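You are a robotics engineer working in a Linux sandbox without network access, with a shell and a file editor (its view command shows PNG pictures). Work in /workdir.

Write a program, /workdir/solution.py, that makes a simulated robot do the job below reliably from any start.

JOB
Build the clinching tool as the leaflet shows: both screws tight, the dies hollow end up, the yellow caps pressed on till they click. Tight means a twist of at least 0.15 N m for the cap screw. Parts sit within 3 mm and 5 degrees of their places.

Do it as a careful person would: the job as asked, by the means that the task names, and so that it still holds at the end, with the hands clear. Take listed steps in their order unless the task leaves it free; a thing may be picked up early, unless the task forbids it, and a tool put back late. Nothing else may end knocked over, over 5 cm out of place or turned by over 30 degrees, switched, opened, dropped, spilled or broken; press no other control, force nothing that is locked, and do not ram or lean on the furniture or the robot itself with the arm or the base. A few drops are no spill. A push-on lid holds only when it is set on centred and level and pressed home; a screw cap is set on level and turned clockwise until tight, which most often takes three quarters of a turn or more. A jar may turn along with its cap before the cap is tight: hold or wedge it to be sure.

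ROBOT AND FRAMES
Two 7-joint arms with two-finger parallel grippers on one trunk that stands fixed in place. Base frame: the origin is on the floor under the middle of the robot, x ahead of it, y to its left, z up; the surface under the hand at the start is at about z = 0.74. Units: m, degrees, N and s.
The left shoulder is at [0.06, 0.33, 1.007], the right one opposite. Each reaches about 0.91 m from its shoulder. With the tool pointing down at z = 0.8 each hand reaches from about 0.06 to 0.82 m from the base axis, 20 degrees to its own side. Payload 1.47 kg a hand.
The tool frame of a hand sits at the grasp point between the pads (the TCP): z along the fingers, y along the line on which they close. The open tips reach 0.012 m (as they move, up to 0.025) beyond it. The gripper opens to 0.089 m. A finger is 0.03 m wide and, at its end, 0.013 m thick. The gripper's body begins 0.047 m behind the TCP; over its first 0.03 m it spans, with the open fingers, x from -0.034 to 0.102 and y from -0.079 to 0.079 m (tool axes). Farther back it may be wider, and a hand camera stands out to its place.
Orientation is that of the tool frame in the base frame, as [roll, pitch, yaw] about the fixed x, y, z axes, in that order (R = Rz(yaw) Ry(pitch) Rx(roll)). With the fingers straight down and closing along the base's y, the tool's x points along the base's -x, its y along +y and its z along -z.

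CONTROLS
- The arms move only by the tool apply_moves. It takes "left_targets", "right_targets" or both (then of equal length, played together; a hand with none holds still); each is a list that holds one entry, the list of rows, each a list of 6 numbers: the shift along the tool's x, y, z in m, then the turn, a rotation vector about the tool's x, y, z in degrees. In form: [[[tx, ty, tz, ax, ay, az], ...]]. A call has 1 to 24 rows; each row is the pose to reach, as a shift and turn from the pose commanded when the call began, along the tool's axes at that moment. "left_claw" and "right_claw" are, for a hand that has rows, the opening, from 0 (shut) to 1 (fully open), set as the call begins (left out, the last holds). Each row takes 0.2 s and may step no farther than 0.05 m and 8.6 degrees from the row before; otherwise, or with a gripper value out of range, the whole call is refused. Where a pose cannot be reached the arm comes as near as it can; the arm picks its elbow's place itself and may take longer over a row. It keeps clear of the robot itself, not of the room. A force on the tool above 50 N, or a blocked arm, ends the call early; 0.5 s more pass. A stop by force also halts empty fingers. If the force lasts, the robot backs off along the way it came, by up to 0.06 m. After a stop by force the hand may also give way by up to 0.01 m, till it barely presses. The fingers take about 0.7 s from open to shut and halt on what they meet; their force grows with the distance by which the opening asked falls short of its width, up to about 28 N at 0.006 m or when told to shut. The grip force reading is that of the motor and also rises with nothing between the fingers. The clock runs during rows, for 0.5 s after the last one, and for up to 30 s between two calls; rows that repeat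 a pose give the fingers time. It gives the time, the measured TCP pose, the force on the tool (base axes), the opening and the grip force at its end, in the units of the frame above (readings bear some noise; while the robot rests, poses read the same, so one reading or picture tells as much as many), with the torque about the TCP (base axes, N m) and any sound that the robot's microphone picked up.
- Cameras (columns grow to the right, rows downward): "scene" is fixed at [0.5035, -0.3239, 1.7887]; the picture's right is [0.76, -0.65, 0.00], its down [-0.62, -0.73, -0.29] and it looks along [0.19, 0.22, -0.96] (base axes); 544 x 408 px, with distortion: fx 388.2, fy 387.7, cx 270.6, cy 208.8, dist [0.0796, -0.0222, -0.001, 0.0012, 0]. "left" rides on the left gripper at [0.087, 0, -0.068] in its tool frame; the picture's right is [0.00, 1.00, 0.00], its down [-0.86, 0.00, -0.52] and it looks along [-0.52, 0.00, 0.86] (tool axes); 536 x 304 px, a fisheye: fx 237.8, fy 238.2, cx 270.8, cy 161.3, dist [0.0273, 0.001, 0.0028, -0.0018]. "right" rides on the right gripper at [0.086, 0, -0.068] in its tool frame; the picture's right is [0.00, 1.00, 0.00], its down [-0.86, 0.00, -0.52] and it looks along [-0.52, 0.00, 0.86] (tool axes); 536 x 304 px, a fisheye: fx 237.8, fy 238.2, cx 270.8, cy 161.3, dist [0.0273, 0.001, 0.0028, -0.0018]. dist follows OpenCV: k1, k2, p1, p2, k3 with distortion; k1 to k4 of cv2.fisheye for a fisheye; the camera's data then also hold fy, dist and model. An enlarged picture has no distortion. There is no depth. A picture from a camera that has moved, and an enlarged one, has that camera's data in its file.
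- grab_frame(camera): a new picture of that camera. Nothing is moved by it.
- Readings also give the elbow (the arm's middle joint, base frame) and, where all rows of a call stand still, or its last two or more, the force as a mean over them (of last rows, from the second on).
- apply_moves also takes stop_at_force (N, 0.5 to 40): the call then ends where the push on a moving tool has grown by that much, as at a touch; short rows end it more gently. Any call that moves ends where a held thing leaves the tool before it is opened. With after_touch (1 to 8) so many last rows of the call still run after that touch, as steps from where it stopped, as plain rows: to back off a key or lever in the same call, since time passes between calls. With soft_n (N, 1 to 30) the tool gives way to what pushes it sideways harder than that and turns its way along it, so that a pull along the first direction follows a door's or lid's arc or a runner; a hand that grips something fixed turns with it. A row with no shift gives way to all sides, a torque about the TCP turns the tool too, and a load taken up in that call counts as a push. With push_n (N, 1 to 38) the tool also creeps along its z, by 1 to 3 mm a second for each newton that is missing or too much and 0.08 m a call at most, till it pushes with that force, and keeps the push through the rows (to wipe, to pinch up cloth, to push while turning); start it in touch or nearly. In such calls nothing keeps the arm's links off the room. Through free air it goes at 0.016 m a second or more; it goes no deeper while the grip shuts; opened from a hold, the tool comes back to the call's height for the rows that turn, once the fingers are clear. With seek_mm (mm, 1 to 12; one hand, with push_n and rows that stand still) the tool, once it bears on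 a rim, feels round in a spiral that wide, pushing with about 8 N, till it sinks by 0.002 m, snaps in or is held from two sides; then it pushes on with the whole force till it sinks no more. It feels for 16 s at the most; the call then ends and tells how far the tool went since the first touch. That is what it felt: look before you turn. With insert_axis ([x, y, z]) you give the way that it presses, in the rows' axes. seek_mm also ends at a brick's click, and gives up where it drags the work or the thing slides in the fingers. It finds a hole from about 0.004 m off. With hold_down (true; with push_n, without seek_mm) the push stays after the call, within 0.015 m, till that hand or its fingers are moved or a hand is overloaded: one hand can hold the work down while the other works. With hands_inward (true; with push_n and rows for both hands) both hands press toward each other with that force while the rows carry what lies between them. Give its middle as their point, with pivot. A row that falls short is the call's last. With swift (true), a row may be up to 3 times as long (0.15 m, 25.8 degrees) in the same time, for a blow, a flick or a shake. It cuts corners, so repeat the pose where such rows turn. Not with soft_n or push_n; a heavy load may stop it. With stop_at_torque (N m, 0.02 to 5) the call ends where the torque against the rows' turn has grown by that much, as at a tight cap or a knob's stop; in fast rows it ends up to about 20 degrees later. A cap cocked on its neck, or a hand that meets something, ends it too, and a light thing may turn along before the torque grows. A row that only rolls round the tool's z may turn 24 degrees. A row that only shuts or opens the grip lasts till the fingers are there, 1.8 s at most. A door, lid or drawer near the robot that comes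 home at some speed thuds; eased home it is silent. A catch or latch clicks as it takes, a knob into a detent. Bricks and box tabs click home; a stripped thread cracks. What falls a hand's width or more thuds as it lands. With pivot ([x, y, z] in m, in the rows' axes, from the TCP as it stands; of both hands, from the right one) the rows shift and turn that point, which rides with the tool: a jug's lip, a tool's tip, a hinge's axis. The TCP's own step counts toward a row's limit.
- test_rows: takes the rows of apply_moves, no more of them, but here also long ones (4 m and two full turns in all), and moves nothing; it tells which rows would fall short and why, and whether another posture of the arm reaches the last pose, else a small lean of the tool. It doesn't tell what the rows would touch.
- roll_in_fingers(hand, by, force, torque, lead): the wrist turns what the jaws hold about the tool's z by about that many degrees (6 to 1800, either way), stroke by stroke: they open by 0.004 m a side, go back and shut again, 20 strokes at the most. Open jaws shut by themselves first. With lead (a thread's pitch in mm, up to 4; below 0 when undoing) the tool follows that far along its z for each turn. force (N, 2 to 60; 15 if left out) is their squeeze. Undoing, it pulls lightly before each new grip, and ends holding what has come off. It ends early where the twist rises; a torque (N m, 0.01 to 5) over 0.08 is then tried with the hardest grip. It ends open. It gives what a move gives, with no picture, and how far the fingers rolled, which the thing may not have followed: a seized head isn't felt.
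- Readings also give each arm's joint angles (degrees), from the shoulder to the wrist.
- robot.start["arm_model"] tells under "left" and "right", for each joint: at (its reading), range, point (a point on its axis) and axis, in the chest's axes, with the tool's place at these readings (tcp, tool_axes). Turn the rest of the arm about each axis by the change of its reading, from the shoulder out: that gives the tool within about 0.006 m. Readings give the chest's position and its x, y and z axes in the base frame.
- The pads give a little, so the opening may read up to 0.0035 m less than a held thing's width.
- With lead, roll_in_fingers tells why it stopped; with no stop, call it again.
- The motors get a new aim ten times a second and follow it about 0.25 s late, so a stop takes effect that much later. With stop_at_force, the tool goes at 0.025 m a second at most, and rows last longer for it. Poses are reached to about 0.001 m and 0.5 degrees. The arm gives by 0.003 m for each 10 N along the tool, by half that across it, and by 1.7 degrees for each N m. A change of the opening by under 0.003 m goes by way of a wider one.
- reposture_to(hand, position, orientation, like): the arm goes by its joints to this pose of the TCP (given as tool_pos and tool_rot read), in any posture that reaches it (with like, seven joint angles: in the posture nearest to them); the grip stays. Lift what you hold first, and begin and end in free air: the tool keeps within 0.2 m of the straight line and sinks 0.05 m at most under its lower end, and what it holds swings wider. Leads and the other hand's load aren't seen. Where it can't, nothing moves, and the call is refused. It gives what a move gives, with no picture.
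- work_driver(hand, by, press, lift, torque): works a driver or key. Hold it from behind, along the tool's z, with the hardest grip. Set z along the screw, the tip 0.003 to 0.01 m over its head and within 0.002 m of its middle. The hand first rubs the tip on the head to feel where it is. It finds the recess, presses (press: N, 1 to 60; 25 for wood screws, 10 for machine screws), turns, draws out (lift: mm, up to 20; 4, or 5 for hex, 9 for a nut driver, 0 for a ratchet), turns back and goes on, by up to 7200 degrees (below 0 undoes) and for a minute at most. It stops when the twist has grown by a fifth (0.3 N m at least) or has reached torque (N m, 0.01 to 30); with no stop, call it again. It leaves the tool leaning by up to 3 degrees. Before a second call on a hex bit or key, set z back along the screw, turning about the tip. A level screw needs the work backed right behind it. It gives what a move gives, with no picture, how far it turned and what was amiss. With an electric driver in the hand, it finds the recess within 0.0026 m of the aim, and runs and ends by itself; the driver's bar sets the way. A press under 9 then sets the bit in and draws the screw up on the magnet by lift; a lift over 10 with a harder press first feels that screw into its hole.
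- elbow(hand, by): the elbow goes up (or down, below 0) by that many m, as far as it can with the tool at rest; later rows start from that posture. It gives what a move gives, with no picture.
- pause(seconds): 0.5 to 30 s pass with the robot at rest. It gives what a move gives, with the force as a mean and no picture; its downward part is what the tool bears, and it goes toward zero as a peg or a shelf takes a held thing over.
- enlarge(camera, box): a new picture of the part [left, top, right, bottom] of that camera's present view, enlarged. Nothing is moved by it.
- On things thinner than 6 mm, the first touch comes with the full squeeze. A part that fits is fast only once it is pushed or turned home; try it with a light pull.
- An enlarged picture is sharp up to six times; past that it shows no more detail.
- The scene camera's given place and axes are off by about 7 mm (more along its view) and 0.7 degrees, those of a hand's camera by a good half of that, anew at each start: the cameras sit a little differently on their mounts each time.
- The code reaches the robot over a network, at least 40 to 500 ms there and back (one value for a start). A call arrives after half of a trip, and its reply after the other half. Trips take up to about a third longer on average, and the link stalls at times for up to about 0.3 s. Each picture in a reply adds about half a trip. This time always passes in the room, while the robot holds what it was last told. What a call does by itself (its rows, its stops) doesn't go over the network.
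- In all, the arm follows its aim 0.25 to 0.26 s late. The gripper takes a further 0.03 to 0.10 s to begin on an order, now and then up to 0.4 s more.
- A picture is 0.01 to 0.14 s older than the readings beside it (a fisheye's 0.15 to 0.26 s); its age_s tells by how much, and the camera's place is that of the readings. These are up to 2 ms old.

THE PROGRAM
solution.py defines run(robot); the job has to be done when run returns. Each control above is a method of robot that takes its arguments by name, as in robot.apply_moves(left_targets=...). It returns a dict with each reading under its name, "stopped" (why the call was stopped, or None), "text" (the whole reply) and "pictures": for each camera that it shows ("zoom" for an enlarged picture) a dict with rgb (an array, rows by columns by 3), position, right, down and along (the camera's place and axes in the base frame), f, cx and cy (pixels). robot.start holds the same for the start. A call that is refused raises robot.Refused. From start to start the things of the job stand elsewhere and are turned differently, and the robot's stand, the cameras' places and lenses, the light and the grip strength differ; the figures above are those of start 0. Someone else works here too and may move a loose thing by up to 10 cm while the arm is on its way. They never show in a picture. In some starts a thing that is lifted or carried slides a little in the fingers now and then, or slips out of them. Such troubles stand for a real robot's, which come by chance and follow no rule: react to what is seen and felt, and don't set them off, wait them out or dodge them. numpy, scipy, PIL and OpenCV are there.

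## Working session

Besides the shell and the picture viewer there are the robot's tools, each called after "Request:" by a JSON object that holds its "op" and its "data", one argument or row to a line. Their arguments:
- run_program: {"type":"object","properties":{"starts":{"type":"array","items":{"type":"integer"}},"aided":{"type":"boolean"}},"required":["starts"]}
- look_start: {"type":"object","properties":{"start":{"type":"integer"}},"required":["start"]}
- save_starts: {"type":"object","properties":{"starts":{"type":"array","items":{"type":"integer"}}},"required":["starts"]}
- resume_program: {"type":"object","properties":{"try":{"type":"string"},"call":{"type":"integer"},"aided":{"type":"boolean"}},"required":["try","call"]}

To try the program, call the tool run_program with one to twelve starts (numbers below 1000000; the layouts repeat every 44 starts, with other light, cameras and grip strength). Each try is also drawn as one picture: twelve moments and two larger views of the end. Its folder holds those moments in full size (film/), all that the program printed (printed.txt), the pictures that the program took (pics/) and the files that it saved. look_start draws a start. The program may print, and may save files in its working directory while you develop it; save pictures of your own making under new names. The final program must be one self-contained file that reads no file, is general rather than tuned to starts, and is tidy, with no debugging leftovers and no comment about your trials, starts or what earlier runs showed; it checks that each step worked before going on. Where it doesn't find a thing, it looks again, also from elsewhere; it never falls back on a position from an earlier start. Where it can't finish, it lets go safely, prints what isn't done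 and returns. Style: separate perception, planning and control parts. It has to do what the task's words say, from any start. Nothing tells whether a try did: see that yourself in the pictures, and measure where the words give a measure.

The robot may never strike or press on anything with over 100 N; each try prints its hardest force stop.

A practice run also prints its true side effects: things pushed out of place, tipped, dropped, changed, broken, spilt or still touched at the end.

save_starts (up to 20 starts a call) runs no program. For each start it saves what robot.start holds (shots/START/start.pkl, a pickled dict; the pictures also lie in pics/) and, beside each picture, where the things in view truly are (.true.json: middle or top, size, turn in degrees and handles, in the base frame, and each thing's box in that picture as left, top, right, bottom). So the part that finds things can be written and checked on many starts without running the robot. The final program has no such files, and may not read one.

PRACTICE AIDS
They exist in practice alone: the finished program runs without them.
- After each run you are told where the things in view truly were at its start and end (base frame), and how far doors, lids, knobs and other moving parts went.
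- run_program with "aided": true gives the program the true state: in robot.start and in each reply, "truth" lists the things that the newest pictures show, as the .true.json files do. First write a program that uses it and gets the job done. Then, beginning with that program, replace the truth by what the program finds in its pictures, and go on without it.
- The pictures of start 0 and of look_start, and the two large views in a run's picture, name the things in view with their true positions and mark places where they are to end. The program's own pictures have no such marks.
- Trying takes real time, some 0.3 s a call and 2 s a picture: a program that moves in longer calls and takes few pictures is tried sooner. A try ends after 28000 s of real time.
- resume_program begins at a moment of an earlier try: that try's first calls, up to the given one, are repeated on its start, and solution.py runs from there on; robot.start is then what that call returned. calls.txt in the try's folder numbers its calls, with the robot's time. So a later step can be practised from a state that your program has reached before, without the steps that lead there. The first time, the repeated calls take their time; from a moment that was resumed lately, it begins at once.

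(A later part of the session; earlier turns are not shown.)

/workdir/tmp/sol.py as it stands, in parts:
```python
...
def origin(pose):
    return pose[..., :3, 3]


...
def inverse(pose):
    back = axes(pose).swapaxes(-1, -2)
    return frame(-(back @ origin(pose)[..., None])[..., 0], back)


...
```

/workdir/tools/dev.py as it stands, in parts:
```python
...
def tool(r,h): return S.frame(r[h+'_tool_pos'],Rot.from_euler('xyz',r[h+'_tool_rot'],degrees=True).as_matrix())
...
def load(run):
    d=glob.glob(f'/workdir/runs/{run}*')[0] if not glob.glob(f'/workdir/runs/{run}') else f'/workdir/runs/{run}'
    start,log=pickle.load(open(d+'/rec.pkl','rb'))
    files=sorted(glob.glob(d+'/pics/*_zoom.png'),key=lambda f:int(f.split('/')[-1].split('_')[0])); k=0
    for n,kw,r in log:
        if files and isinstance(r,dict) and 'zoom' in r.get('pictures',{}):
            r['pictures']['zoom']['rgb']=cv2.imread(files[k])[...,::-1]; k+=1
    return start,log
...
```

```bash
cd /workdir; awk '$1>215' runs/037_start44/trace.txt | cut -c1-170 | head -120
```

```text
 217   336 track cap screw True q0.84 d(0.4 -0.1 0.0)mm (0.0 0.0 -0.0)deg 
 223   348 TROUBLE the cap screw has slipped out of the fingers 
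 223   348 recover done 
 238   365 find_on_seat cap screw none 
 238   365 discover cap screw [ 0.7246 -0.0086  0.7462] T89 q0.59 [10.4s]
 251   389 find_on_seat cap screw none 
 251   389 discover cap screw [ 0.7247 -0.0084  0.7444] T87 q0.65 
 251   389 plan_move cap screw INF 
 251   389 plan_move cap screw INF 
 251   389 plan_move cap screw INF 
 251   389 plan_move cap screw INF 
 251   389 find_obstacle cap screw itself 
 251   389 plan_drag cap screw R c3.0 stage[0.7  0.02] T87 w0 b1000 lean25/25 spin5/1 d(-17.4 36.0 0.0)mm (0.0 0.0 0.0)deg 
 272   421 find_on_seat cap screw none 
 272   421 discover cap screw [0.7184 0.0102 0.7457] T83 q0.55 [6.9s]
 272   421 plan_move cap screw L c20.0 stage[0.59 0.  ] T83 w33 b3 lean20/20 spin112/-53 
 281   448 track cap screw True q0.55 d(0.6 0.7 -0.1)mm (-0.0 -0.0 -0.9)deg 
 289   464 fit_in_hand q0.60 d(0.1 0.1 0.3)mm (-0.1 -0.4 -0.1)deg 
 297   474 track cap screw True q0.57 d(-0.2 -1.0 -0.0)mm (0.0 -0.0 -0.5)deg 
 297   474 plan_move cap screw R c10.7 seat w13 b3 lean53/30 spin-63/-90 
 307   492 track cap screw True q0.74 d(0.5 1.0 -0.0)mm (0.0 -0.0 1.3)deg 
 317   508 fit_in_hand q0.71 d(-0.3 0.5 0.5)mm (-0.3 -1.2 -0.1)deg 
 321   515 lower short -3.2 calls 3 F[ 0.85  0.19 -1.57]  
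 325   520 find_on_seat cap screw q0.83 d(-0.4 0.0 -0.4)mm (-0.0 -0.2 0.0)deg 
 325   520 plan_move cap screw L c6.7 seat w13 b7 lean40/40 spin-3/6 
 334   541 track cap screw True q0.90 d(-0.1 0.1 0.0)mm (-0.0 0.0 -0.0)deg 
 340   553 TROUBLE the cap screw has slipped out of the fingers 
 340   553 recover done 
 355   569 find_on_seat cap screw none 
 355   569 discover cap screw [0.7905 0.0169 0.7457] T83 q0.63 [16.3s]
 367   596 find_on_seat cap screw none 
 367   596 discover cap screw [0.79   0.017  0.7457] T83 q0.62 [9.2s]
 367   596 plan_move cap screw INF 
 367   596 find_obstacle cap screw itself 
 367   596 plan_drag cap screw L c1.7 stage[0.75 0.06] T83 w0 b1000 lean25/25 spin-8/-10 d(-54.7 43.6 0.0)mm (0.0 0.0 0.0)deg 
 375   622 TROUBLE the left arm fell short 
 380   632 recover done 
 392   648 find_on_seat cap screw none 
 392   648 discover cap screw [0.7923 0.0193 0.744 ] T81 q0.57 [10.2s]
 405   672 find_on_seat cap screw none 
 405   672 discover cap screw [0.7918 0.0194 0.7457] T83 q0.60 [10.3s]
 405   672 plan_move cap screw INF 
 405   672 find_obstacle cap screw itself 
 405   672 plan_drag cap screw L c1.8 stage[0.75 0.06] T83 w0 b1000 lean25/25 spin-8/-10 d(-54.7 43.6 0.0)mm (0.0 0.0 0.0)deg 
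 413   699 TROUBLE the left arm fell short 
 418   709 recover done 
 430   726 find_on_seat cap screw none 
 430   726 discover cap screw [0.7966 0.0206 0.7457] T83 q0.59 [9.3s]
 443   748 find_on_seat cap screw none 
 443   748 discover cap screw [0.7968 0.0199 0.7457] T83 q0.61 [11.6s]
 443   748 plan_move cap screw INF 
 443   748 find_obstacle cap screw itself 
 443   748 plan_drag cap screw L c2.0 stage[0.76 0.06] T83 w0 b1000 lean25/25 spin-9/-11 d(-54.7 43.6 0.0)mm (0.0 0.0 0.0)deg 
 451   777 TROUBLE the left arm fell short 
 456   786 recover done 
 468   801 find_on_seat cap screw none 
 468   801 discover cap screw [0.8005 0.0158 0.7457] T83 q0.56 [10.1s]
 480   820 find_on_seat cap screw none 
 480   820 discover cap screw [0.8003 0.0162 0.7479] T81 q0.68 
 480   820 plan_move cap screw INF 
 480   820 find_obstacle cap screw itself 
 480   820 plan_drag cap screw L c2.0 stage[0.76 0.06] T81 w0 b1000 lean25/25 spin-8/-10 d(-54.7 43.6 0.0)mm (0.0 0.0 0.0)deg 
 488   840 TROUBLE the left arm fell short 
 493   849 recover done 
 505   865 find_on_seat cap screw none 
 505   865 discover cap screw [0.7987 0.0198 0.7457] T83 q0.59 [8.7s]
 517   883 find_on_seat cap screw none 
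 517   883 discover cap screw [0.7986 0.0202 0.7457] T83 q0.57 [11.0s]
 517   883 plan_move cap screw INF 
 517   883 find_obstacle cap screw itself 
 517   883 plan_drag cap screw L c2.2 stage[0.76 0.07] T83 w0 b1000 lean25/25 spin-9/-11 d(-54.7 43.6 0.0)mm (0.0 0.0 0.0)deg 
 525   912 TROUBLE the left arm fell short 
 530   921 recover done 
 542   936 find_on_seat cap screw none 
 542   936 discover cap screw [0.7998 0.0238 0.7457] T83 q0.53 [7.0s]
 554   952 find_on_seat cap screw none 
 554   952 discover cap screw [0.7993 0.0236 0.7457] T83 q0.57 [8.3s]
 554   952 plan_move cap screw INF 
 554   952 find_obstacle cap screw itself 
 554   952 plan_drag cap screw R c3.3 stage[0.75 0.04] T83 w0 b1000 lean40/40 spin50/46 d(-68.2 15.6 0.0)mm (0.0 0.0 0.0)deg 
 566   990 TROUBLE the right arm fell short 
 571  1000 recover done 
 584  1016 find_on_seat cap screw none 
 584  1016 discover cap screw [0.7991 0.0333 0.747 ] T95 q0.50 [7.1s]
 596  1032 find_on_seat cap screw none 
 596  1032 discover cap screw [0.7974 0.0331 0.7482] T89 q0.60 [7.6s]
 596  1032 plan_move cap screw INF 
 596  1032 find_obstacle cap screw itself 
 596  1032 plan_drag cap screw R c3.0 stage[0.74 0.02] T89 w0 b1000 lean40/40 spin29/28 d(-68.2 -15.6 0.0)mm (0.0 0.0 0.0)deg 
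 605  1057 TROUBLE the right arm fell short 
 610  1067 recover done 
 623  1084 find_on_seat cap screw none 
 623  1084 discover cap screw [0.7988 0.0343 0.7457] T83 q0.46 [7.3s]
 635  1101 find_on_seat cap screw none 
 635  1101 discover cap screw [0.799  0.0346 0.7465] T88 q0.61 
 635  1101 plan_move cap screw INF 
 635  1101 find_obstacle cap screw itself 
 635  1101 plan_drag cap screw R c3.1 stage[0.75 0.02] T88 w0 b1000 lean40/40 spin29/28 d(-68.2 -15.6 0.0)mm (0.0 0.0 0.0)deg 
 643  1120 TROUBLE the right arm fell short 
 648  1130 recover done 
 661  1147 find_on_seat cap screw none 
 661  1147 discover cap screw [0.7988 0.0335 0.7473] T92 q0.63 [3.0s]
 673  1159 find_on_seat cap screw none 
 673  1159 discover cap screw [0.7983 0.0335 0.7492] T91 q0.62 [7.9s]
 673  1159 plan_move cap screw INF 
 673  1159 find_obstacle cap screw itself 
 673  1159 plan_drag cap screw R c2.7 stage[0.75 0.02] T91 w0 b1000 lean40/40 spin29/28 d(-68.2 -15.6 0.0)mm (0.0 0.0 0.0)deg 
 682  1186 TROUBLE the right arm fell short 
 687  1195 recover done 
 700  1211 find_on_seat cap screw none 
 700  1211 discover cap screw [0.797  0.0303 0.7463] T91 q0.53 [8.4s]
 712  1229 find_on_seat cap screw none 
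 712  1229 discover cap screw [0.7967 0.0304 0.7471] T90 q0.44 [8.1s]
 712  1229 plan_move cap screw INF 
 712  1229 find_obstacle cap screw itself 
 712  1229 plan_drag cap screw R c3.0 stage[0.74 0.01] T90 w0 b1000 lean40/40 spin29/28 d(-68.2 -15.6 0.0)mm (0.0 0.0 0.0)deg 
 720  1254 TROUBLE the right arm fell short 
 725  1264 recover done 
 738  1281 find_on_seat cap screw none 
 738  1281 discover cap screw [0.7986 0.0293 0.7457] T83 q0.42 [7.2s]
```

```bash
cd /workdir; for s in 46 35 48 90 132 58 145; do echo == $s; sed -n '/plan_key/,$p' runs/037_start$s/trace.txt | grep -v "plan_lookout" | cut -c1-130 | sed 's/fit_key_in_hand/fk/' | head -75; done
```

```text
== 46
 422   698 plan_key hex key R c2.4 seat w18 b30 lean8/8 spin-91/-91 [3.2s]
 430   715 track hex key True q0.82 d(0.2 0.6 0.1)mm (-0.4 -0.1 -0.2)deg 
 441   735 fk d(0.6 -0.4 0.9)mm (0.2 -0.2 0.0)deg tip [-38.9  -0.4 133.2] 
 441   735 general q0.81 tip [-38.4  -0.4 133. ]
 447   751 stroke False sank False calls 9 peak 0.01 
 449   756 fk d(-0.4 -0.2 -0.1)mm (0.1 -0.2 0.1)deg tip [-39.3  -0.5 133.1] 
 449   756 general q0.86 tip [-39.2  -0.6 133.2]
 456   773 stroke False sank False calls 9 peak 0.03 
 458   778 fk d(-0.4 0.1 -0.1)mm (-0.0 -0.2 0.0)deg tip [-39.7  -0.5 132.9] 
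 458   778 general q0.84 tip [-39.7  -0.5 133.3]
 466   795 stroke True sank True calls 10 peak 0.36 
 468   799 fk d(-1.6 0.2 -0.6)mm (-0.1 -0.8 0.0)deg tip [-41.3  -0.3 132.4] 
 468   799 general q0.82 tip [-41.3  -0.3 132.5]
 477   820 stroke False sank False calls 11 peak 0.02 
 480   826 fk d(-0.8 -0.2 -0.3)mm (0.0 -0.4 0.1)deg tip [-42.1  -0.4 132.1] 
 480   826 general q0.76 tip [-41.8  -0.6 132.3]
 490   847 stroke False sank False calls 13 peak 0.01 
 493   853 fk d(-0.4 -0.1 -0.1)mm (0.1 -0.2 -0.0)deg tip [-42.5  -0.5 131.9] 
 493   853 general q0.79 tip [-42.2  -0.7 132.1]
 503   873 stroke True sank True calls 13 peak 0.35 
 506   879 fk d(-2.8 0.1 -1.1)mm (-0.0 -1.4 -0.4)deg tip [-45.2  -0.4 130.9] 
 506   879 general q0.73 tip [-45.1  -0.4 130.7]
 515   895 lower short -2.3 calls 3 F[ 0.02 -0.09  2.61]  
 519   899 track hex key False q0.33 d(0.0 0.0 0.0)mm (0.0 0.0 0.0)deg 
 530   913 discover hex key [ 0.5893 -0.3295  0.81  ] T2 q0.64 
== 35
 323   549 plan_key hex key R c2.4 seat w18 b30 lean8/8 spin-91/-91 
 331   566 track hex key True q0.78 d(0.0 1.0 0.1)mm (-0.3 -0.1 -0.2)deg 
 341   585 fk d(0.4 -0.8 8.8)mm (0.2 1.2 0.5)deg tip [-38.5  -0.8 140.6] 
 341   585 general q0.56 tip [-37.6  -0.8 139.9]
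 343   588 fk d(0.0 -0.2 -0.0)mm (0.1 0.0 0.0)deg tip [-38.5  -0.9 140.6] 
 343   588 general q0.70 tip [-38.1  -0.9 140.8]
 354   607 stroke True sank True calls 16 peak 0.37 
 354   607 TROUBLE the key cannot be turned in this grip 
 358   616 fk d(-1.3 1.3 -1.4)mm (-0.5 -0.6 -0.1)deg tip [-39.7   0.4 139.2] 
 358   616 general q0.70 tip [-40.    0.4 139.6]
 364   629 lower short 1.3 calls 3 F[ 0.3  0.  -0.9]  
 368   634 track hex key True q0.73 d(-0.1 0.2 -0.1)mm (0.0 -0.3 0.8)deg 
 371   640 recover done 
 371   640 plan_key hex key R c2.9 seat w18 b30 lean10/10 spin-92/-92 
 375   646 track hex key True q0.73 d(-0.1 0.1 -0.1)mm (0.2 -0.0 -0.0)deg 
 382   661 TROUBLE the hex key has slipped out of the fingers 
 382   661 recover done 
 397   682 discover hex key [ 0.6017 -0.2404  0.749 ] T90 q0.73 
 411   707 discover hex key [ 0.6019 -0.2404  0.749 ] T90 q0.76 
 411   707 plan_move hex key R c10.9 seat w6 b4 lean40/50 spin55/1 
 417   717 track hex key True q0.39 d(0.5 0.9 -0.0)mm (-0.0 0.0 -0.0)deg 
 425   732 fit_in_hand q0.71 d(-5.6 0.0 4.2)mm (-0.1 -0.0 0.1)deg 
 427   735 fit_in_hand q0.76 d(-0.6 0.0 -0.6)mm (-0.1 -0.4 0.1)deg 
 433   746 lower short -3.1 calls 3 F[-0.02 -0.08 -0.84]  
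 437   752 track hex key False q0.48 d(0.0 0.0 0.0)mm (0.0 0.0 0.0)deg 
 451   773 discover hex key [ 0.5898 -0.3298  0.8095] T0 q0.70 
 451   773 plan_key hex key R c2.9 seat w18 b30 lean10/10 spin-92/-92 
 457   783 track hex key True q0.86 d(0.3 2.0 -2.8)mm (-0.3 -0.2 -0.1)deg 
 465   801 fk d(2.6 -0.1 -2.1)mm (0.1 -0.2 0.0)deg tip [-3.680e+01 -1.000e-01  1.307e+02] 
 465   801 general q0.66 tip [-38.5  -0.2 133.2]
 467   803 fk d(-0.4 0.0 -0.1)mm (-0.0 -0.2 0.1)deg tip [-3.720e+01 -1.000e-01  1.306e+02] 
 467   803 general q0.68 tip [-36.   -0.3 129.5]
 474   820 stroke False sank False calls 12 peak 0.02 
 476   825 fk d(-2.0 -0.5 -1.7)mm (0.2 -1.0 0.0)deg tip [-39.2  -0.6 128.9] 
 476   825 general q0.63 tip [-39.3  -0.7 129.8]
 485   846 stroke False sank False calls 11 peak 0.01 
 487   850 fk d(-15.1 0.1 4.3)mm (-0.0 -4.8 -0.0)deg tip [-54.3  -0.5 133.3] 
 487   850 general q0.55 tip [-34.5  -2.9 133. ]
 489   853 fk d(-1.0 -0.0 1.0)mm (0.0 -0.0 0.0)deg tip [-55.3  -0.5 134.3] 
 489   853 general q0.60 tip [-52.8  -0.4 133.9]
 498   870 stroke False sank False calls 13 peak 0.02 
 500   874 fk d(0.0 -0.2 -0.0)mm (0.0 0.0 0.1)deg tip [-55.3  -0.6 134.3] 
 500   874 general q0.50 tip [-53.6  -0.4 135.4]
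 509   893 stroke False sank False calls 11 peak 0.01 
 511   896 fk d(7.7 -0.3 -0.4)mm (0.2 2.8 0.0)deg tip [-47.6  -1.  133.8] 
 511   896 general q0.48 tip [-53.5  -0.6 135. ]
 513   899 fk d(2.6 -0.3 -0.3)mm (0.2 0.8 -0.0)deg tip [-45.   -1.3 133.5] 
 513   899 general q0.58 tip [-44.9  -1.3 135.2]
 520   915 stroke False sank False calls 11 peak 0.04 
 522   919 fk d(10.3 -0.3 -1.4)mm (0.1 3.6 0.3)deg tip [-34.6  -1.5 132.1] 
 522   919 general q0.65 tip [-41.   -2.3 133. ]
 524   921 fk d(0.0 -0.2 -0.0)mm (0.1 0.0 0.0)deg tip [-34.6  -1.7 132.1] 
 524   921 general q0.67 tip [-34.  -2. 133.]
 532   939 stroke False sank False calls 12 peak 0.05 
 532   939 TROUBLE the key cannot be turned in this grip 
 536   948 fk d(-1.6 1.2 -1.5)mm (-0.5 -0.8 -0.4)deg tip [-36.2  -0.6 130.6] 
 536   948 general q0.67 tip [-36.3  -0.6 131.4]
 544   963 lower short -0.7 calls 3 F[-0.85  0.11  3.03]  
 548   968 track hex key True q0.76 d(0.2 0.1 -0.1)mm (0.2 -0.0 0.5)deg 
 551   974 recover done 
 551   974 plan_key hex key R c2.9 seat w18 b30 lean10/10 spin-92/-92 
 555   980 track hex key True q0.75 d(0.1 -0.1 -0.1)mm (-0.2 -0.2 -0.1)deg 
 563   998 fk d(3.0 -0.3 2.7)mm (0.1 1.0 0.2)deg tip [-36.2  -0.3 134.9] 
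 563   998 general q0.68 tip [-36.1  -0.3 135.9]
 565   999 fk d(0.0 -0.0 -0.0)mm (0.0 0.0 0.1)deg tip [-36.2  -0.3 134.9] 
 565   999 general q0.70 tip [-34.9  -0.5 134.1]
 575  1020 stroke False sank False calls 15 peak 0.03 
 575  1020 TROUBLE the key cannot be turned in this grip 
 579  1029 fk d(-1.2 0.5 -0.4)mm (-0.1 -0.6 -0.5)deg tip [-3.740e+01  1.000e-01  1.345e+02] 
 579  1029 general q0.74 tip [-3.730e+01  1.000e-01  1.344e+02]
 588  1045 lower short -0.9 calls 3 F[-0.62 -0.62  2.81]  
 592  1049 track hex key True q0.70 d(-0.2 -0.3 0.0)mm (-0.8 0.2 -0.6)deg 
 595  1056 recover done 
 595  1056 plan_key hex key R c2.9 seat w18 b30 lean9/9 spin92/92 
 600  1064 track hex key True q0.73 d(0.0 -0.1 -0.1)mm (-0.4 0.1 0.5)deg 
== 48
 325   544 plan_key hex key R c2.1 seat w18 b30 lean7/7 spin-97/-97 
 334   560 track hex key True q0.82 d(-0.3 0.3 0.0)mm (-0.2 0.1 -0.1)deg 
 342   579 fk d(0.8 -0.7 0.3)mm (0.4 0.4 0.0)deg tip [-39.2  -0.7 132.7] 
 342   579 general q0.85 tip [-39.2  -0.7 133.2]
 350   600 stroke False sank False calls 11 peak 0.03 
 353   608 fk d(-0.4 -0.2 -0.1)mm (0.0 -0.2 0.2)deg tip [-39.6  -0.9 132.6] 
 353   608 general q0.85 tip [-39.6  -0.9 132.8]
 364   633 stroke False sank False calls 14 peak 0.02 
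 367   640 fk d(0.0 -0.0 0.0)mm (-0.0 -0.0 0.1)deg tip [-39.6  -0.9 132.6] 
 367   640 general q0.85 tip [-39.6  -0.9 133. ]
 376   660 stroke True sank True calls 12 peak 0.39 
 378   664 fk d(-0.0 0.2 0.0)mm (-0.0 -0.0 -0.2)deg tip [-39.6  -0.8 132.6] 
 378   664 general q0.85 tip [-39.7  -0.8 132.9]
 386   681 stroke True sank True calls 10 peak 0.41 
 389   689 fk d(-1.2 0.0 -0.4)mm (-0.1 -0.6 -0.0)deg tip [-40.8  -0.8 132.2] 
 389   689 general q0.81 tip [-40.2  -0.7 132.2]
 398   705 lower short -1.4 calls 3 F[-0.65 -0.02  5.03]  
 402   710 track hex key True q0.73 d(0.4 -0.2 -0.1)mm (-0.0 0.1 0.0)deg 
== 90
 283   507 plan_key hex key R c2.4 seat w18 b30 lean9/9 spin-92/-92 
 291   524 track hex key True q0.84 d(0.0 -1.0 0.0)mm (-1.2 0.0 -0.1)deg 
 299   543 fk d(-1.2 0.4 -1.1)mm (-0.2 -1.6 0.1)deg tip [-40.4   0.4 131. ] 
 299   543 general q0.69 tip [-40.9   0.6 132.5]
 308   563 stroke True sank True calls 12 peak 0.36 
 310   567 fk d(-2.0 -0.2 -0.7)mm (0.2 -1.0 -0.1)deg tip [-42.3   0.2 130.3] 
 310   567 general q0.65 tip [-42.5   0.  131.3]
 321   591 stroke True sank True calls 13 peak 0.45 
 324   597 fk d(-3.1 -0.2 -2.2)mm (0.0 -1.6 0.1)deg tip [-45.5  -0.  128.1] 
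 324   597 general q0.67 tip [-4.540e+01  1.000e-01  1.286e+02]
 326   600 fk d(0.0 -0.2 0.0)mm (0.0 0.0 0.1)deg tip [-45.5  -0.2 128.1] 
 326   600 general q0.67 tip [-44.4  -0.2 127.5]
 334   617 lower short -0.6 calls 5 F[-1.2 -0.6 -0.8]  
 338   622 track hex key True q0.85 d(0.1 1.1 -0.1)mm (1.2 -0.3 0.1)deg 
== 132
 382   677 plan_key hex key R c3.1 seat w18 b30 lean10/10 spin-74/-74 
 387   686 track hex key True q0.83 d(0.1 1.2 -0.0)mm (0.0 -0.0 -0.5)deg 
 396   705 fk d(-2.8 -0.8 -1.0)mm (0.4 -1.4 0.1)deg tip [-41.9  -0.8 131.8] 
 396   705 general q0.73 tip [-40.3  -0.8 130.3]
 398   708 fk d(-0.0 -0.1 -0.0)mm (0.1 -0.0 -0.1)deg tip [-41.9  -0.9 131.8] 
 398   708 general q0.80 tip [-42.1  -0.9 131.9]
 406   729 stroke False sank False calls 13 peak 0.03 
 409   735 fk d(0.0 -0.2 0.0)mm (-0.0 0.0 0.1)deg tip [-41.9  -1.1 131.8] 
 409   735 general q0.80 tip [-42.1  -1.1 132.1]
 419   757 stroke False sank False calls 13 peak 0.04 
 421   762 fk d(-0.4 -0.1 -0.1)mm (0.0 -0.2 0.1)deg tip [-42.3  -1.3 131.7] 
 421   762 general q0.80 tip [-42.4  -1.3 131.7]
 431   784 stroke False sank False calls 12 peak 0.05 
 433   789 fk d(-0.4 0.3 -0.1)mm (-0.1 -0.2 -0.1)deg tip [-42.7  -1.  131.5] 
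 433   789 general q0.80 tip [-42.6  -1.  131.8]
 443   811 stroke False sank False calls 12 peak 0.03 
 445   815 fk d(-0.4 0.0 -0.1)mm (-0.0 -0.2 0.0)deg tip [-43.1  -1.  131.4] 
 445   815 general q0.82 tip [-42.9  -1.  131.3]
 456   839 stroke True sank True calls 13 peak 0.39 
 458   843 fk d(-1.6 0.3 -0.6)mm (-0.1 -0.8 -0.3)deg tip [-44.7  -0.7 130.8] 
 458   843 general q0.79 tip [-44.7  -0.7 130.8]
 465   861 stroke False sank False calls 9 peak 0.03 
 467   866 fk d(-0.4 0.3 -0.2)mm (-0.1 -0.2 0.0)deg tip [-45.1  -0.4 130.6] 
 467   866 general q0.79 tip [-45.1  -0.4 130.6]
 474   884 stroke False sank False calls 9 peak 0.02 
 476   889 fk d(0.0 -0.1 -0.0)mm (0.0 -0.0 0.0)deg tip [-45.1  -0.4 130.6] 
 476   889 general q0.74 tip [-44.5  -0.4 129.6]
 489   914 stroke True sank True calls 15 peak 0.35 
 492   921 fk d(-2.0 -0.1 -0.8)mm (0.0 -1.0 0.1)deg tip [-47.   -0.6 129.8] 
 492   921 general q0.70 tip [-46.5  -0.6 129.5]
 499   936 lower short -2.4 calls 3 F[-0.17  2.34  0.05]  
 503   941 track hex key True q0.73 d(-0.0 -0.2 -0.1)mm (0.0 0.0 -0.4)deg 
== 58
 296   523 plan_key hex key R c-1.7 seat w18 b30 lean3/3 spin-80/-80 [3.4s]
 304   540 track hex key True q0.84 d(0.6 0.7 0.1)mm (0.0 -0.5 -0.1)deg 
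 311   559 fk d(2.6 0.2 5.0)mm (0.0 0.8 -0.3)deg tip [  2.5   0.2 140.9] 
 311   559 general q0.66 tip [  1.9   0.2 143.6]
 313   561 fk d(0.0 0.2 -0.0)mm (-0.0 -0.0 -0.1)deg tip [  2.5   0.4 140.9] 
 313   561 general q0.63 tip [  2.6   0.3 141.1]
 325   585 stroke True sank True calls 17 peak 0.38 
 327   589 fk d(0.0 -0.2 0.0)mm (0.1 -0.0 -0.1)deg tip [  2.5   0.2 140.9] 
 327   589 general q0.66 tip [  2.4   0.2 141.4]
 335   606 stroke True sank True calls 10 peak 0.38 
 338   615 fk d(-0.4 0.2 6.0)mm (-0.0 -0.2 -0.0)deg tip [  2.1   0.4 146.9] 
 338   615 general q0.61 tip [  2.6   0.3 146.7]
 340   618 fk d(-0.0 -0.0 -0.0)mm (-0.0 0.0 0.1)deg tip [  2.1   0.3 146.9] 
 340   618 general q0.64 tip [  2.3   0.3 146.7]
 349   634 lower short -0.2 calls 3 F[-3.02  0.64  5.9 ]  
 353   638 track hex key True q0.78 d(0.0 -0.1 -0.1)mm (-0.0 -0.0 -0.4)deg 
== 145
 391   801 plan_key hex key R c-1.6 seat w18 b30 lean1/1 spin-88/-88 [4.2s]
 399   825 track hex key True q0.78 d(-0.0 -0.1 0.0)mm (-0.7 0.2 -0.1)deg 
 406   845 fk d(-1.5 -0.1 -0.0)mm (0.1 -1.2 0.0)deg tip [-2.100e+00 -1.000e-01  1.352e+02] 
 406   845 general q0.81 tip [ -2.   -0.2 135.4]
 418   870 stroke True sank True calls 15 peak 0.35 
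 420   874 fk d(-0.8 -0.1 -0.0)mm (0.1 -0.4 -0.3)deg tip [ -3.   -0.2 135.2] 
 420   874 general q0.72 tip [ -2.1  -0.2 133.7]
 436   916 stroke True sank True calls 18 peak 0.35 
 437   920 TROUBLE the hex key has slipped out of the fingers 
 437   920 recover done 
 451   941 discover hex key [ 0.4545 -0.3473  0.8068] T180 q0.84 
 462   966 discover hex key [ 0.4542 -0.3471  0.8068] T180 q0.89 
 462   966 plan_move hex key R c18.7 stage[ 0.67 -0.49] T90 w6 b9 lean50/40 spin6/108 
 467   977 track hex key True q0.86 d(-2.6 -0.2 -0.0)mm (-0.0 0.0 0.1)deg 
 474   994 fit_in_hand q0.80 d(8.4 -0.1 -11.3)mm (0.0 -7.1 0.0)deg 
 476   997 fit_in_hand q0.68 d(0.5 0.1 -0.6)mm (0.1 -0.4 -0.1)deg 
 484  1008 track hex key True q0.71 d(-0.3 0.1 0.0)mm (-0.0 -0.0 -0.1)deg 
 484  1008 plan_move hex key R c7.5 seat w6 b9 lean40/50 spin-97/0 
 491  1021 track hex key True q0.88 d(-0.1 2.0 -0.0)mm (0.0 0.0 -0.0)deg 
 498  1036 fit_in_hand q0.69 d(-26.6 0.3 19.7)mm (-0.1 -23.5 -0.0)deg 
 500  1040 fit_in_hand q0.83 d(2.8 -0.2 -1.0)mm (0.1 2.0 -0.1)deg 
 502  1042 fit_in_hand q0.73 d(6.5 -0.2 2.2)mm (0.2 3.0 -0.2)deg 
 508  1055 lower short -3.7 calls 3 F[ 2.17 -0.55  1.39]  
 512  1060 track hex key False q0.01 d(0.0 0.0 0.0)mm (0.0 0.0 0.0)deg 
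 526  1084 discover hex key [ 0.2266 -0.3214  0.7494] T92 q0.67 
 543  1115 discover hex key [ 0.227  -0.3213  0.749 ] T90 q0.73 
 543  1115 plan_move hex key L c11.9 stage[0.59 0.21] T90 w6 b20 lean0/0 spin64/-69 
 552  1139 track hex key True q0.80 d(-0.1 -0.4 0.0)mm (-0.0 -0.0 0.0)deg 
 559  1157 fit_in_hand q0.69 d(0.1 0.3 -0.3)mm (-0.1 -0.7 0.0)deg 
 565  1166 track hex key True q0.56 d(0.1 -1.0 0.0)mm (0.0 0.0 0.0)deg 
 565  1166 plan_move hex key R c7.3 seat w6 b9 lean40/50 spin68/0 
 574  1187 track hex key True q0.86 d(0.2 0.5 -0.0)mm (-0.0 -0.0 -0.0)deg 
 582  1204 fit_in_hand q0.65 d(-10.9 0.1 9.6)mm (-0.0 -10.0 -0.0)deg 
 584  1207 fit_in_hand q0.74 d(7.1 -0.1 2.6)mm (0.0 2.4 -0.0)deg 
 586  1209 fit_in_hand q0.79 d(1.0 -0.3 -1.3)mm (0.1 1.0 -0.0)deg 
 592  1218 lower short 40.2 calls 3 F[-0.4 -1.   0.2]  
 593  1218 fit_in_hand q0.74 d(-6.0 0.1 3.3)mm (-0.1 -4.3 0.0)deg 
 597  1224 aim_by_touch d(-6.3 -0.0 -3.5)mm (0.1 -4.3 -0.0)deg 
 600  1229 lower short 45.5 calls 3 F[-0.2  0.3 -0.5]  
 603  1233 fit_in_hand q0.79 d(4.7 0.2 2.3)mm (-0.1 1.4 0.1)deg 
 605  1236 fit_in_hand q0.92 d(0.2 -0.0 -0.6)mm (-0.0 0.3 0.0)deg 
 611  1245 lower short 44.7 calls 3 F[-0.3 -0.3  0.7]  
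 612  1245 fit_in_hand q0.83 d(3.4 0.0 2.8)mm (0.1 0.4 -0.1)deg 
 614  1248 aim_by_touch d(-6.1 0.2 -0.9)mm (-0.1 0.4 -0.0)deg 
 617  1252 lower short 45.1 calls 3 F[-0.3  0.4  0.7]  
 620  1257 fit_in_hand q0.79 d(2.4 -0.0 -1.5)mm (-0.1 1.8 0.0)deg 
 624  1264 lower short 44.3 calls 3 F[-0.6  0.4 -0.4]  
 625  1264 fit_in_hand q0.79 d(-1.0 0.3 0.3)mm (-0.1 -0.6 0.1)deg 
 627  1267 aim_by_touch d(-1.1 0.0 -1.1)mm (0.2 -0.6 0.0)deg 
 630  1271 lower short 45.3 calls 3 F[-0.7 -0.5 -0.3]  
 631  1278 feel d(-1.5 -2.5 -9.7)mm (0.5 -0.1 0.0)deg 
 634  1282 lower short 34.7 calls 3 F[-0.9  0.1 -2.2]  
 635  1284 TROUBLE the hex key does not go in 
 638  1289 fit_in_hand q0.73 d(-8.8 -0.3 9.0)mm (0.2 -8.2 -0.1)deg 
 640  1291 fit_in_hand q0.86 d(2.2 0.1 -1.4)mm (-0.0 1.7 0.0)deg 
 644  1298 lower short 43.8 calls 3 F[-0.1 -0.3  1. ]  
 645  1298 fit_in_hand q0.73 d(7.1 -0.3 -6.5)mm (0.2 6.2 -0.2)deg 
 647  1302 aim_by_touch d(1.1 0.3 -1.7)mm (-0.3 6.2 -0.0)deg 
 650  1306 lower short 44.1 calls 3 F[ 0.3 -0.3  0.1]  
 653  1310 fit_in_hand q0.73 d(0.0 0.3 0.6)mm (0.0 -0.3 0.1)deg 
 657  1317 lower short 44.2 calls 3 F[-0.8 -0.1  0.5]  
 658  1317 fit_in_hand q0.76 d(-1.4 -0.2 1.2)mm (0.1 -1.2 -0.1)deg 
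 660  1320 aim_by_touch d(-1.8 0.0 -1.1)mm (-0.1 -1.2 0.0)deg 
 663  1324 lower short 45.7 calls 3 F[-0.4  0.6 -0.2]  
 666  1329 fit_in_hand q0.71 d(1.0 0.2 1.4)mm (0.0 -0.1 0.0)deg 
 670  1336 lower short 44.1 calls 3 F[-0.3 -0.7  0.7]  
 671  1336 fit_in_hand q0.78 d(-12.7 -0.4 9.1)mm (0.2 -10.0 -0.1)deg 
 673  1340 aim_by_touch d(-2.5 -0.0 0.8)mm (-0.2 -10.0 0.1)deg 
 676  1347 lower short -2.5 calls 3 F[ 1.73 -0.33  0.32]  
 680  1353 track hex key False q0.03 d(0.0 0.0 0.0)mm (0.0 0.0 0.0)deg 
 683  1360 recover done [3.5s]
 695  1380 discover hex key [ 0.2289 -0.3269  0.749 ] T90 q0.68 
 711  1409 discover hex key [ 0.2324 -0.3271  0.749 ] T90 q0.71 
 711  1409 plan_move hex key L c12.0 stage[0.59 0.21] T90 w6 b20 lean0/0 spin70/-68 
 720  1435 track hex key True q0.78 d(-0.6 -1.3 0.0)mm (0.0 0.0 0.0)deg 
```

```bash
cd /workdir; cat > tmp/k9.py <<'EOF'
exec(open('/workdir/tools/dev.py').read())
B={'46':(0.62,0.05),'35':(0.62,0.05),'48':(0.57,0.1),'90':(0.62,0.05),'132':(0.72,-0.15),'58':(0.47,0.0),'145':(0.42,0.05)}
for s,(bx,by) in B.items():
    start,log=pickle.load(open(f'/workdir/runs/037_start{s}/rec.pkl','rb'))
    K=pickle.load(open(f'/workdir/runs/037_start{s}/keylog.pkl','rb'))
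    print('==',s)
    for n,(c,before,new,old,T0,mount,bal) in enumerate(K):
        end=K[n+1][0] if n+1<len(K) else c+20
        g=S.inverse(T0)@new; h='right'
        out=''
        for i in range(c,min(end,len(log))):
            nme,kw,r=log[i]
            if not isinstance(r,dict) or h+'_tool_pos' not in r: continue
            T=tool(r,h); tip=S.origin(T@g); head=np.array([bx,by+0.04*np.sign(tip[1]-by),0.74+0.051])
            if kw.get('stop_at_force')==3 and np.linalg.norm(tip-head)<0.03:
                print(c,'touch tip-head',((tip-head)*1000).round(1),'toolx',T[:3,0].round(2),'F',r[h+'_wrist_force'])
            if kw.get('push_n')==6:
                print('      turn',((tip-head)*1000).round(1),'in tool',((tip-head)*[1,1,0]@T[:3,:3]*1000).round(1)[:2],'toolx',T[:3,0].round(2),'F',r[h+'_wrist_force'],'TQ' if r['stopped'] else '')
EOF
python3 tmp/k9.py 2>&1 | cut -c1-150
```

```text
== 46
441 touch tip-head [ 0.4  0.6 -1.9] toolx [0.17 0.97 0.18] F [0.3, 0.1, 0.2]
      turn [ 1.1  2.3 -1.8] in tool [ 1.1 -2.3] toolx [0.98 0.   0.18] F [-0.9, -0.1, 5.6] 
449 touch tip-head [-1.3 -0.1 -1.8] toolx [0.17 0.97 0.18] F [0.0, 0.1, 0.8]
      turn [-0.5  2.6 -1.9] in tool [-0.5 -2.6] toolx [0.98 0.   0.18] F [-1.0, 0.8, 6.9] 
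458 touch tip-head [-0.3 -1.  -2.9] toolx [0.17 0.97 0.18] F [0.1, 0.0, 0.3]
      turn [ 0.7  0.3 -7.1] in tool [0.7 0.1] toolx [0.83 0.52 0.19] F [-0.6, -0.3, 0.6] TQ
468 touch tip-head [-0.   0.9 -2. ] toolx [0.17 0.97 0.19] F [0.2, -0.9, 0.0]
      turn [ 0.3  3.  -2.2] in tool [ 0.3 -3. ] toolx [0.98 0.   0.2 ] F [-0.1, -0.4, 5.8] 
      turn [ 0.5  3.1 -2.2] in tool [-0.5 -3.1] toolx [ 0.92 -0.34  0.2 ] F [-0.4, -0.6, 6.6] 
480 touch tip-head [-0.4  1.4 -1.8] toolx [0.17 0.97 0.2 ] F [-0.2, -0.5, 1.0]
      turn [ 0.1  3.2 -2.2] in tool [ 0.1 -3.2] toolx [0.98 0.   0.2 ] F [-0.3, -0.4, 5.6] 
      turn [ 0.4  3.7 -2. ] in tool [-0.8 -3.6] toolx [ 0.92 -0.33  0.2 ] F [0.0, 0.2, 5.4] 
493 touch tip-head [ 0.  -1.  -2.6] toolx [0.16 0.96 0.21] F [0.2, 0.3, -0.5]
      turn [ 1.8  0.7 -7.6] in tool [1.9 0.1] toolx [0.88 0.42 0.21] F [0.1, -0.7, 0.3] TQ
== 35
343 touch tip-head [-0.4 -0.  -0.8] toolx [0.16 0.98 0.15] F [0.3, -1.4, -0.9]
      turn [-0.3  1.8 -4.8] in tool [ 1.4 -1.2] toolx [0.46 0.87 0.15] F [0.8, 0.0, 1.8] TQ
467 touch tip-head [ 1.   0.4 -1.4] toolx [0.17 0.97 0.18] F [0.0, 0.0, 0.8]
      turn [ 3.3  3.2 -2. ] in tool [ 3.3 -3.2] toolx [0.98 0.   0.18] F [0.5, 0.9, 6.1] 
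476 touch tip-head [-0.2  0.8 -6.4] toolx [0.17 0.97 0.2 ] F [-0.9, 0.3, 0.2]
      turn [ 0.1  4.  -7.1] in tool [ 0.1 -4. ] toolx [ 0.98 -0.01  0.2 ] F [-0.2, 1.9, 4.3] 
489 touch tip-head [  1.3   0.1 -12.4] toolx [0.16 0.95 0.28] F [0.3, -0.1, -0.4]
500 touch tip-head [  0.5   2.1 -12. ] toolx [0.16 0.95 0.27] F [0.2, -0.1, -0.8]
513 touch tip-head [ -1.4   0.1 -12.8] toolx [0.16 0.96 0.22] F [-0.8, 0.2, -0.6]
524 touch tip-head [ 2.3 -1.2 -1.1] toolx [0.16 0.98 0.15] F [0.1, -0.4, 0.8]
      turn [ 3.6  1.3 -1.7] in tool [ 3.6 -1.3] toolx [0.99 0.01 0.15] F [0.1, 0.9, 4.0] 
565 touch tip-head [ 0.8  1.  -1.1] toolx [0.16 0.97 0.16] F [-0.1, 0.2, 0.3]
      turn [ 0.9  3.1 -1.4] in tool [ 0.9 -3.1] toolx [0.99 0.   0.16] F [-0.5, 0.5, 5.1] 
610 touch tip-head [ 0.8 -0.2 -0.9] toolx [0.18 0.98 0.1 ] F [-0.3, -0.7, -0.1]
      turn [ 0.5  0.4 -6. ] in tool [0.6 0.1] toolx [0.62 0.78 0.1 ] F [0.3, 0.6, 0.9] TQ
== 48
342 touch tip-head [-1.   0.2 -1.5] toolx [-0.49  0.85  0.17] F [0.2, -0.1, 0.2]
      turn [-0.9  1.1 -1.4] in tool [-0.  -1.5] toolx [0.75 0.64 0.17] F [-1.6, -0.6, 5.7] 
      turn [-0.7  2.2 -1.5] in tool [-1.9 -1.2] toolx [ 0.75 -0.63  0.17] F [-0.1, -0.3, 4.8] 
353 touch tip-head [-0.5 -0.2 -1.5] toolx [-0.5   0.85  0.17] F [-0.7, -1.1, 1.5]
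      turn [-0.4  2.  -1.4] in tool [ 1.  -1.8] toolx [0.75 0.64 0.18] F [0.0, -0.5, 6.1] 
      turn [-0.1  2.7 -1.3] in tool [-1.8 -2. ] toolx [ 0.76 -0.63  0.17] F [-0.7, -0.9, 6.0] 
367 touch tip-head [ 0.4 -1.  -2.3] toolx [-0.5   0.85  0.17] F [0.7, 0.8, -0.2]
      turn [-0.1 -0.7 -6.3] in tool [-0.7 -0. ] toolx [0.12 0.98 0.16] F [1.0, 0.6, 0.2] TQ
378 touch tip-head [-0.  -0.8 -2.9] toolx [-0.17  0.97  0.17] F [0.9, -0.1, 1.0]
      turn [-0.1 -0.2 -6.4] in tool [-0.2 -0.1] toolx [0.06 0.98 0.17] F [-0.8, 1.0, -0.1] TQ
== 90
299 touch tip-head [ 0.3 -0.4 -2. ] toolx [0.17 0.97 0.2 ] F [-0.4, -0.3, 0.6]
      turn [ 2.2  0.9 -6.4] in tool [2.2 0.8] toolx [0.74 0.64 0.2 ] F [0.6, 0.2, 0.5] TQ
310 touch tip-head [ 0.4 -0.3 -2.4] toolx [0.17 0.96 0.22] F [-1.1, -1.1, 1.0]
      turn [ 2.6  1.1 -6.8] in tool [2.8 0.2] toolx [0.86 0.45 0.22] F [0.1, -0.4, 1.0] TQ
== 132
398 touch tip-head [-0.7  1.4 -3.4] toolx [0.49 0.85 0.2 ] F [0.1, -0.1, 0.4]
      turn [ 1.7  2.2 -3.6] in tool [ 0.8 -2.7] toolx [ 0.92 -0.34  0.21] F [0.0, 0.5, 5.3] 
      turn [ 1.6  2.2 -3.7] in tool [-0.2 -2.8] toolx [ 0.75 -0.63  0.21] F [0.0, -0.2, 5.9] 
409 touch tip-head [ 1.   0.  -3.4] toolx [0.49 0.85 0.2 ] F [-0.1, -0.2, -0.8]
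      turn [ 2.1  2.5 -3.7] in tool [ 1.1 -3.1] toolx [ 0.92 -0.33  0.21] F [-0.2, 0.0, 5.5] 
421 touch tip-head [ 1.  -1.1 -3.7] toolx [0.48 0.85 0.2 ] F [0.3, -0.2, 0.5]
      turn [ 2.3  2.2 -3.6] in tool [ 1.4 -2.8] toolx [ 0.92 -0.33  0.21] F [0.0, -0.3, 5.9] 
433 touch tip-head [ 1.   0.8 -3.7] toolx [0.48 0.85 0.2 ] F [-0.4, -0.4, 0.1]
      turn [ 3.2  2.2 -3.5] in tool [ 2.2 -3.1] toolx [ 0.92 -0.33  0.21] F [-0.7, 0.6, 6.3] 
445 touch tip-head [-1.2 -1.6 -4.3] toolx [0.49 0.85 0.21] F [0.3, 0.4, 0.8]
      turn [ 0.2  0.4 -8.9] in tool [ 0.4 -0.3] toolx [0.92 0.32 0.21] F [0.7, 0.2, 2.0] TQ
458 touch tip-head [ 1.   0.3 -3.8] toolx [0.49 0.84 0.23] F [-0.6, 0.1, 0.6]
      turn [ 2.8  2.8 -3.9] in tool [ 1.6 -3.6] toolx [ 0.91 -0.34  0.22] F [0.1, -0.1, 5.4] 
467 touch tip-head [ 1.   0.5 -3.6] toolx [0.49 0.84 0.22] F [0.0, -0.6, 0.8]
      turn [ 3.   2.5 -3.7] in tool [ 1.9 -3.4] toolx [ 0.91 -0.34  0.23] F [-0.5, -0.2, 5.0] 
476 touch tip-head [-0.4 -1.2 -5.1] toolx [0.49 0.84 0.22] F [0.4, -0.3, 1.3]
      turn [-0.3 -0.5 -8.8] in tool [-0.5  0.2] toolx [0.7  0.68 0.22] F [-0.6, -0.2, 0.0] TQ
== 58
313 touch tip-head [ 0.5 -0.1 -0.8] toolx [-0.94  0.35 -0.02] F [0.3, 0.7, 1.1]
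      turn [ 0.3 -0.2 -4.4] in tool [-0.3  0.2] toolx [-0.21  0.98 -0.02] F [-0.4, -0.3, 0.3] TQ
327 touch tip-head [-0.2 -1.5  0.5] toolx [-0.94  0.35 -0.02] F [0.4, -0.7, 0.7]
      turn [ 0.2  0.  -3.2] in tool [-0.2  0.1] toolx [-0.83  0.55 -0.01] F [0.9, 0.2, 0.6] TQ
== 145
406 touch tip-head [ 0.5 -0.4 -2.8] toolx [-0.94  0.35  0.01] F [0.2, -0.6, 0.1]
      turn [-0.1 -0.3 -6.1] in tool [-0.3 -0.2] toolx [-0.28  0.96  0.01] F [0.1, 0.1, 0.7] TQ
420 touch tip-head [-0.1  0.4 -1.7] toolx [-0.94  0.35  0.03] F [-0.7, -1.3, -0.3]
      turn [ 0.5  2.1 -1.7] in tool [2.2 0.1] toolx [0.18 0.98 0.04] F [0.2, 0.4, 3.8] 
      turn [ 0.6  2.  -1.7] in tool [ 0.5 -2. ] toolx [ 1.   -0.01  0.04] F [0.7, 0.8, 3.4] 
      turn [-0.   0.6 -6.3] in tool [-0.6 -0.1] toolx [ 0.24 -0.97  0.04] F [-0.1, -0.6, 0.0] TQ
```

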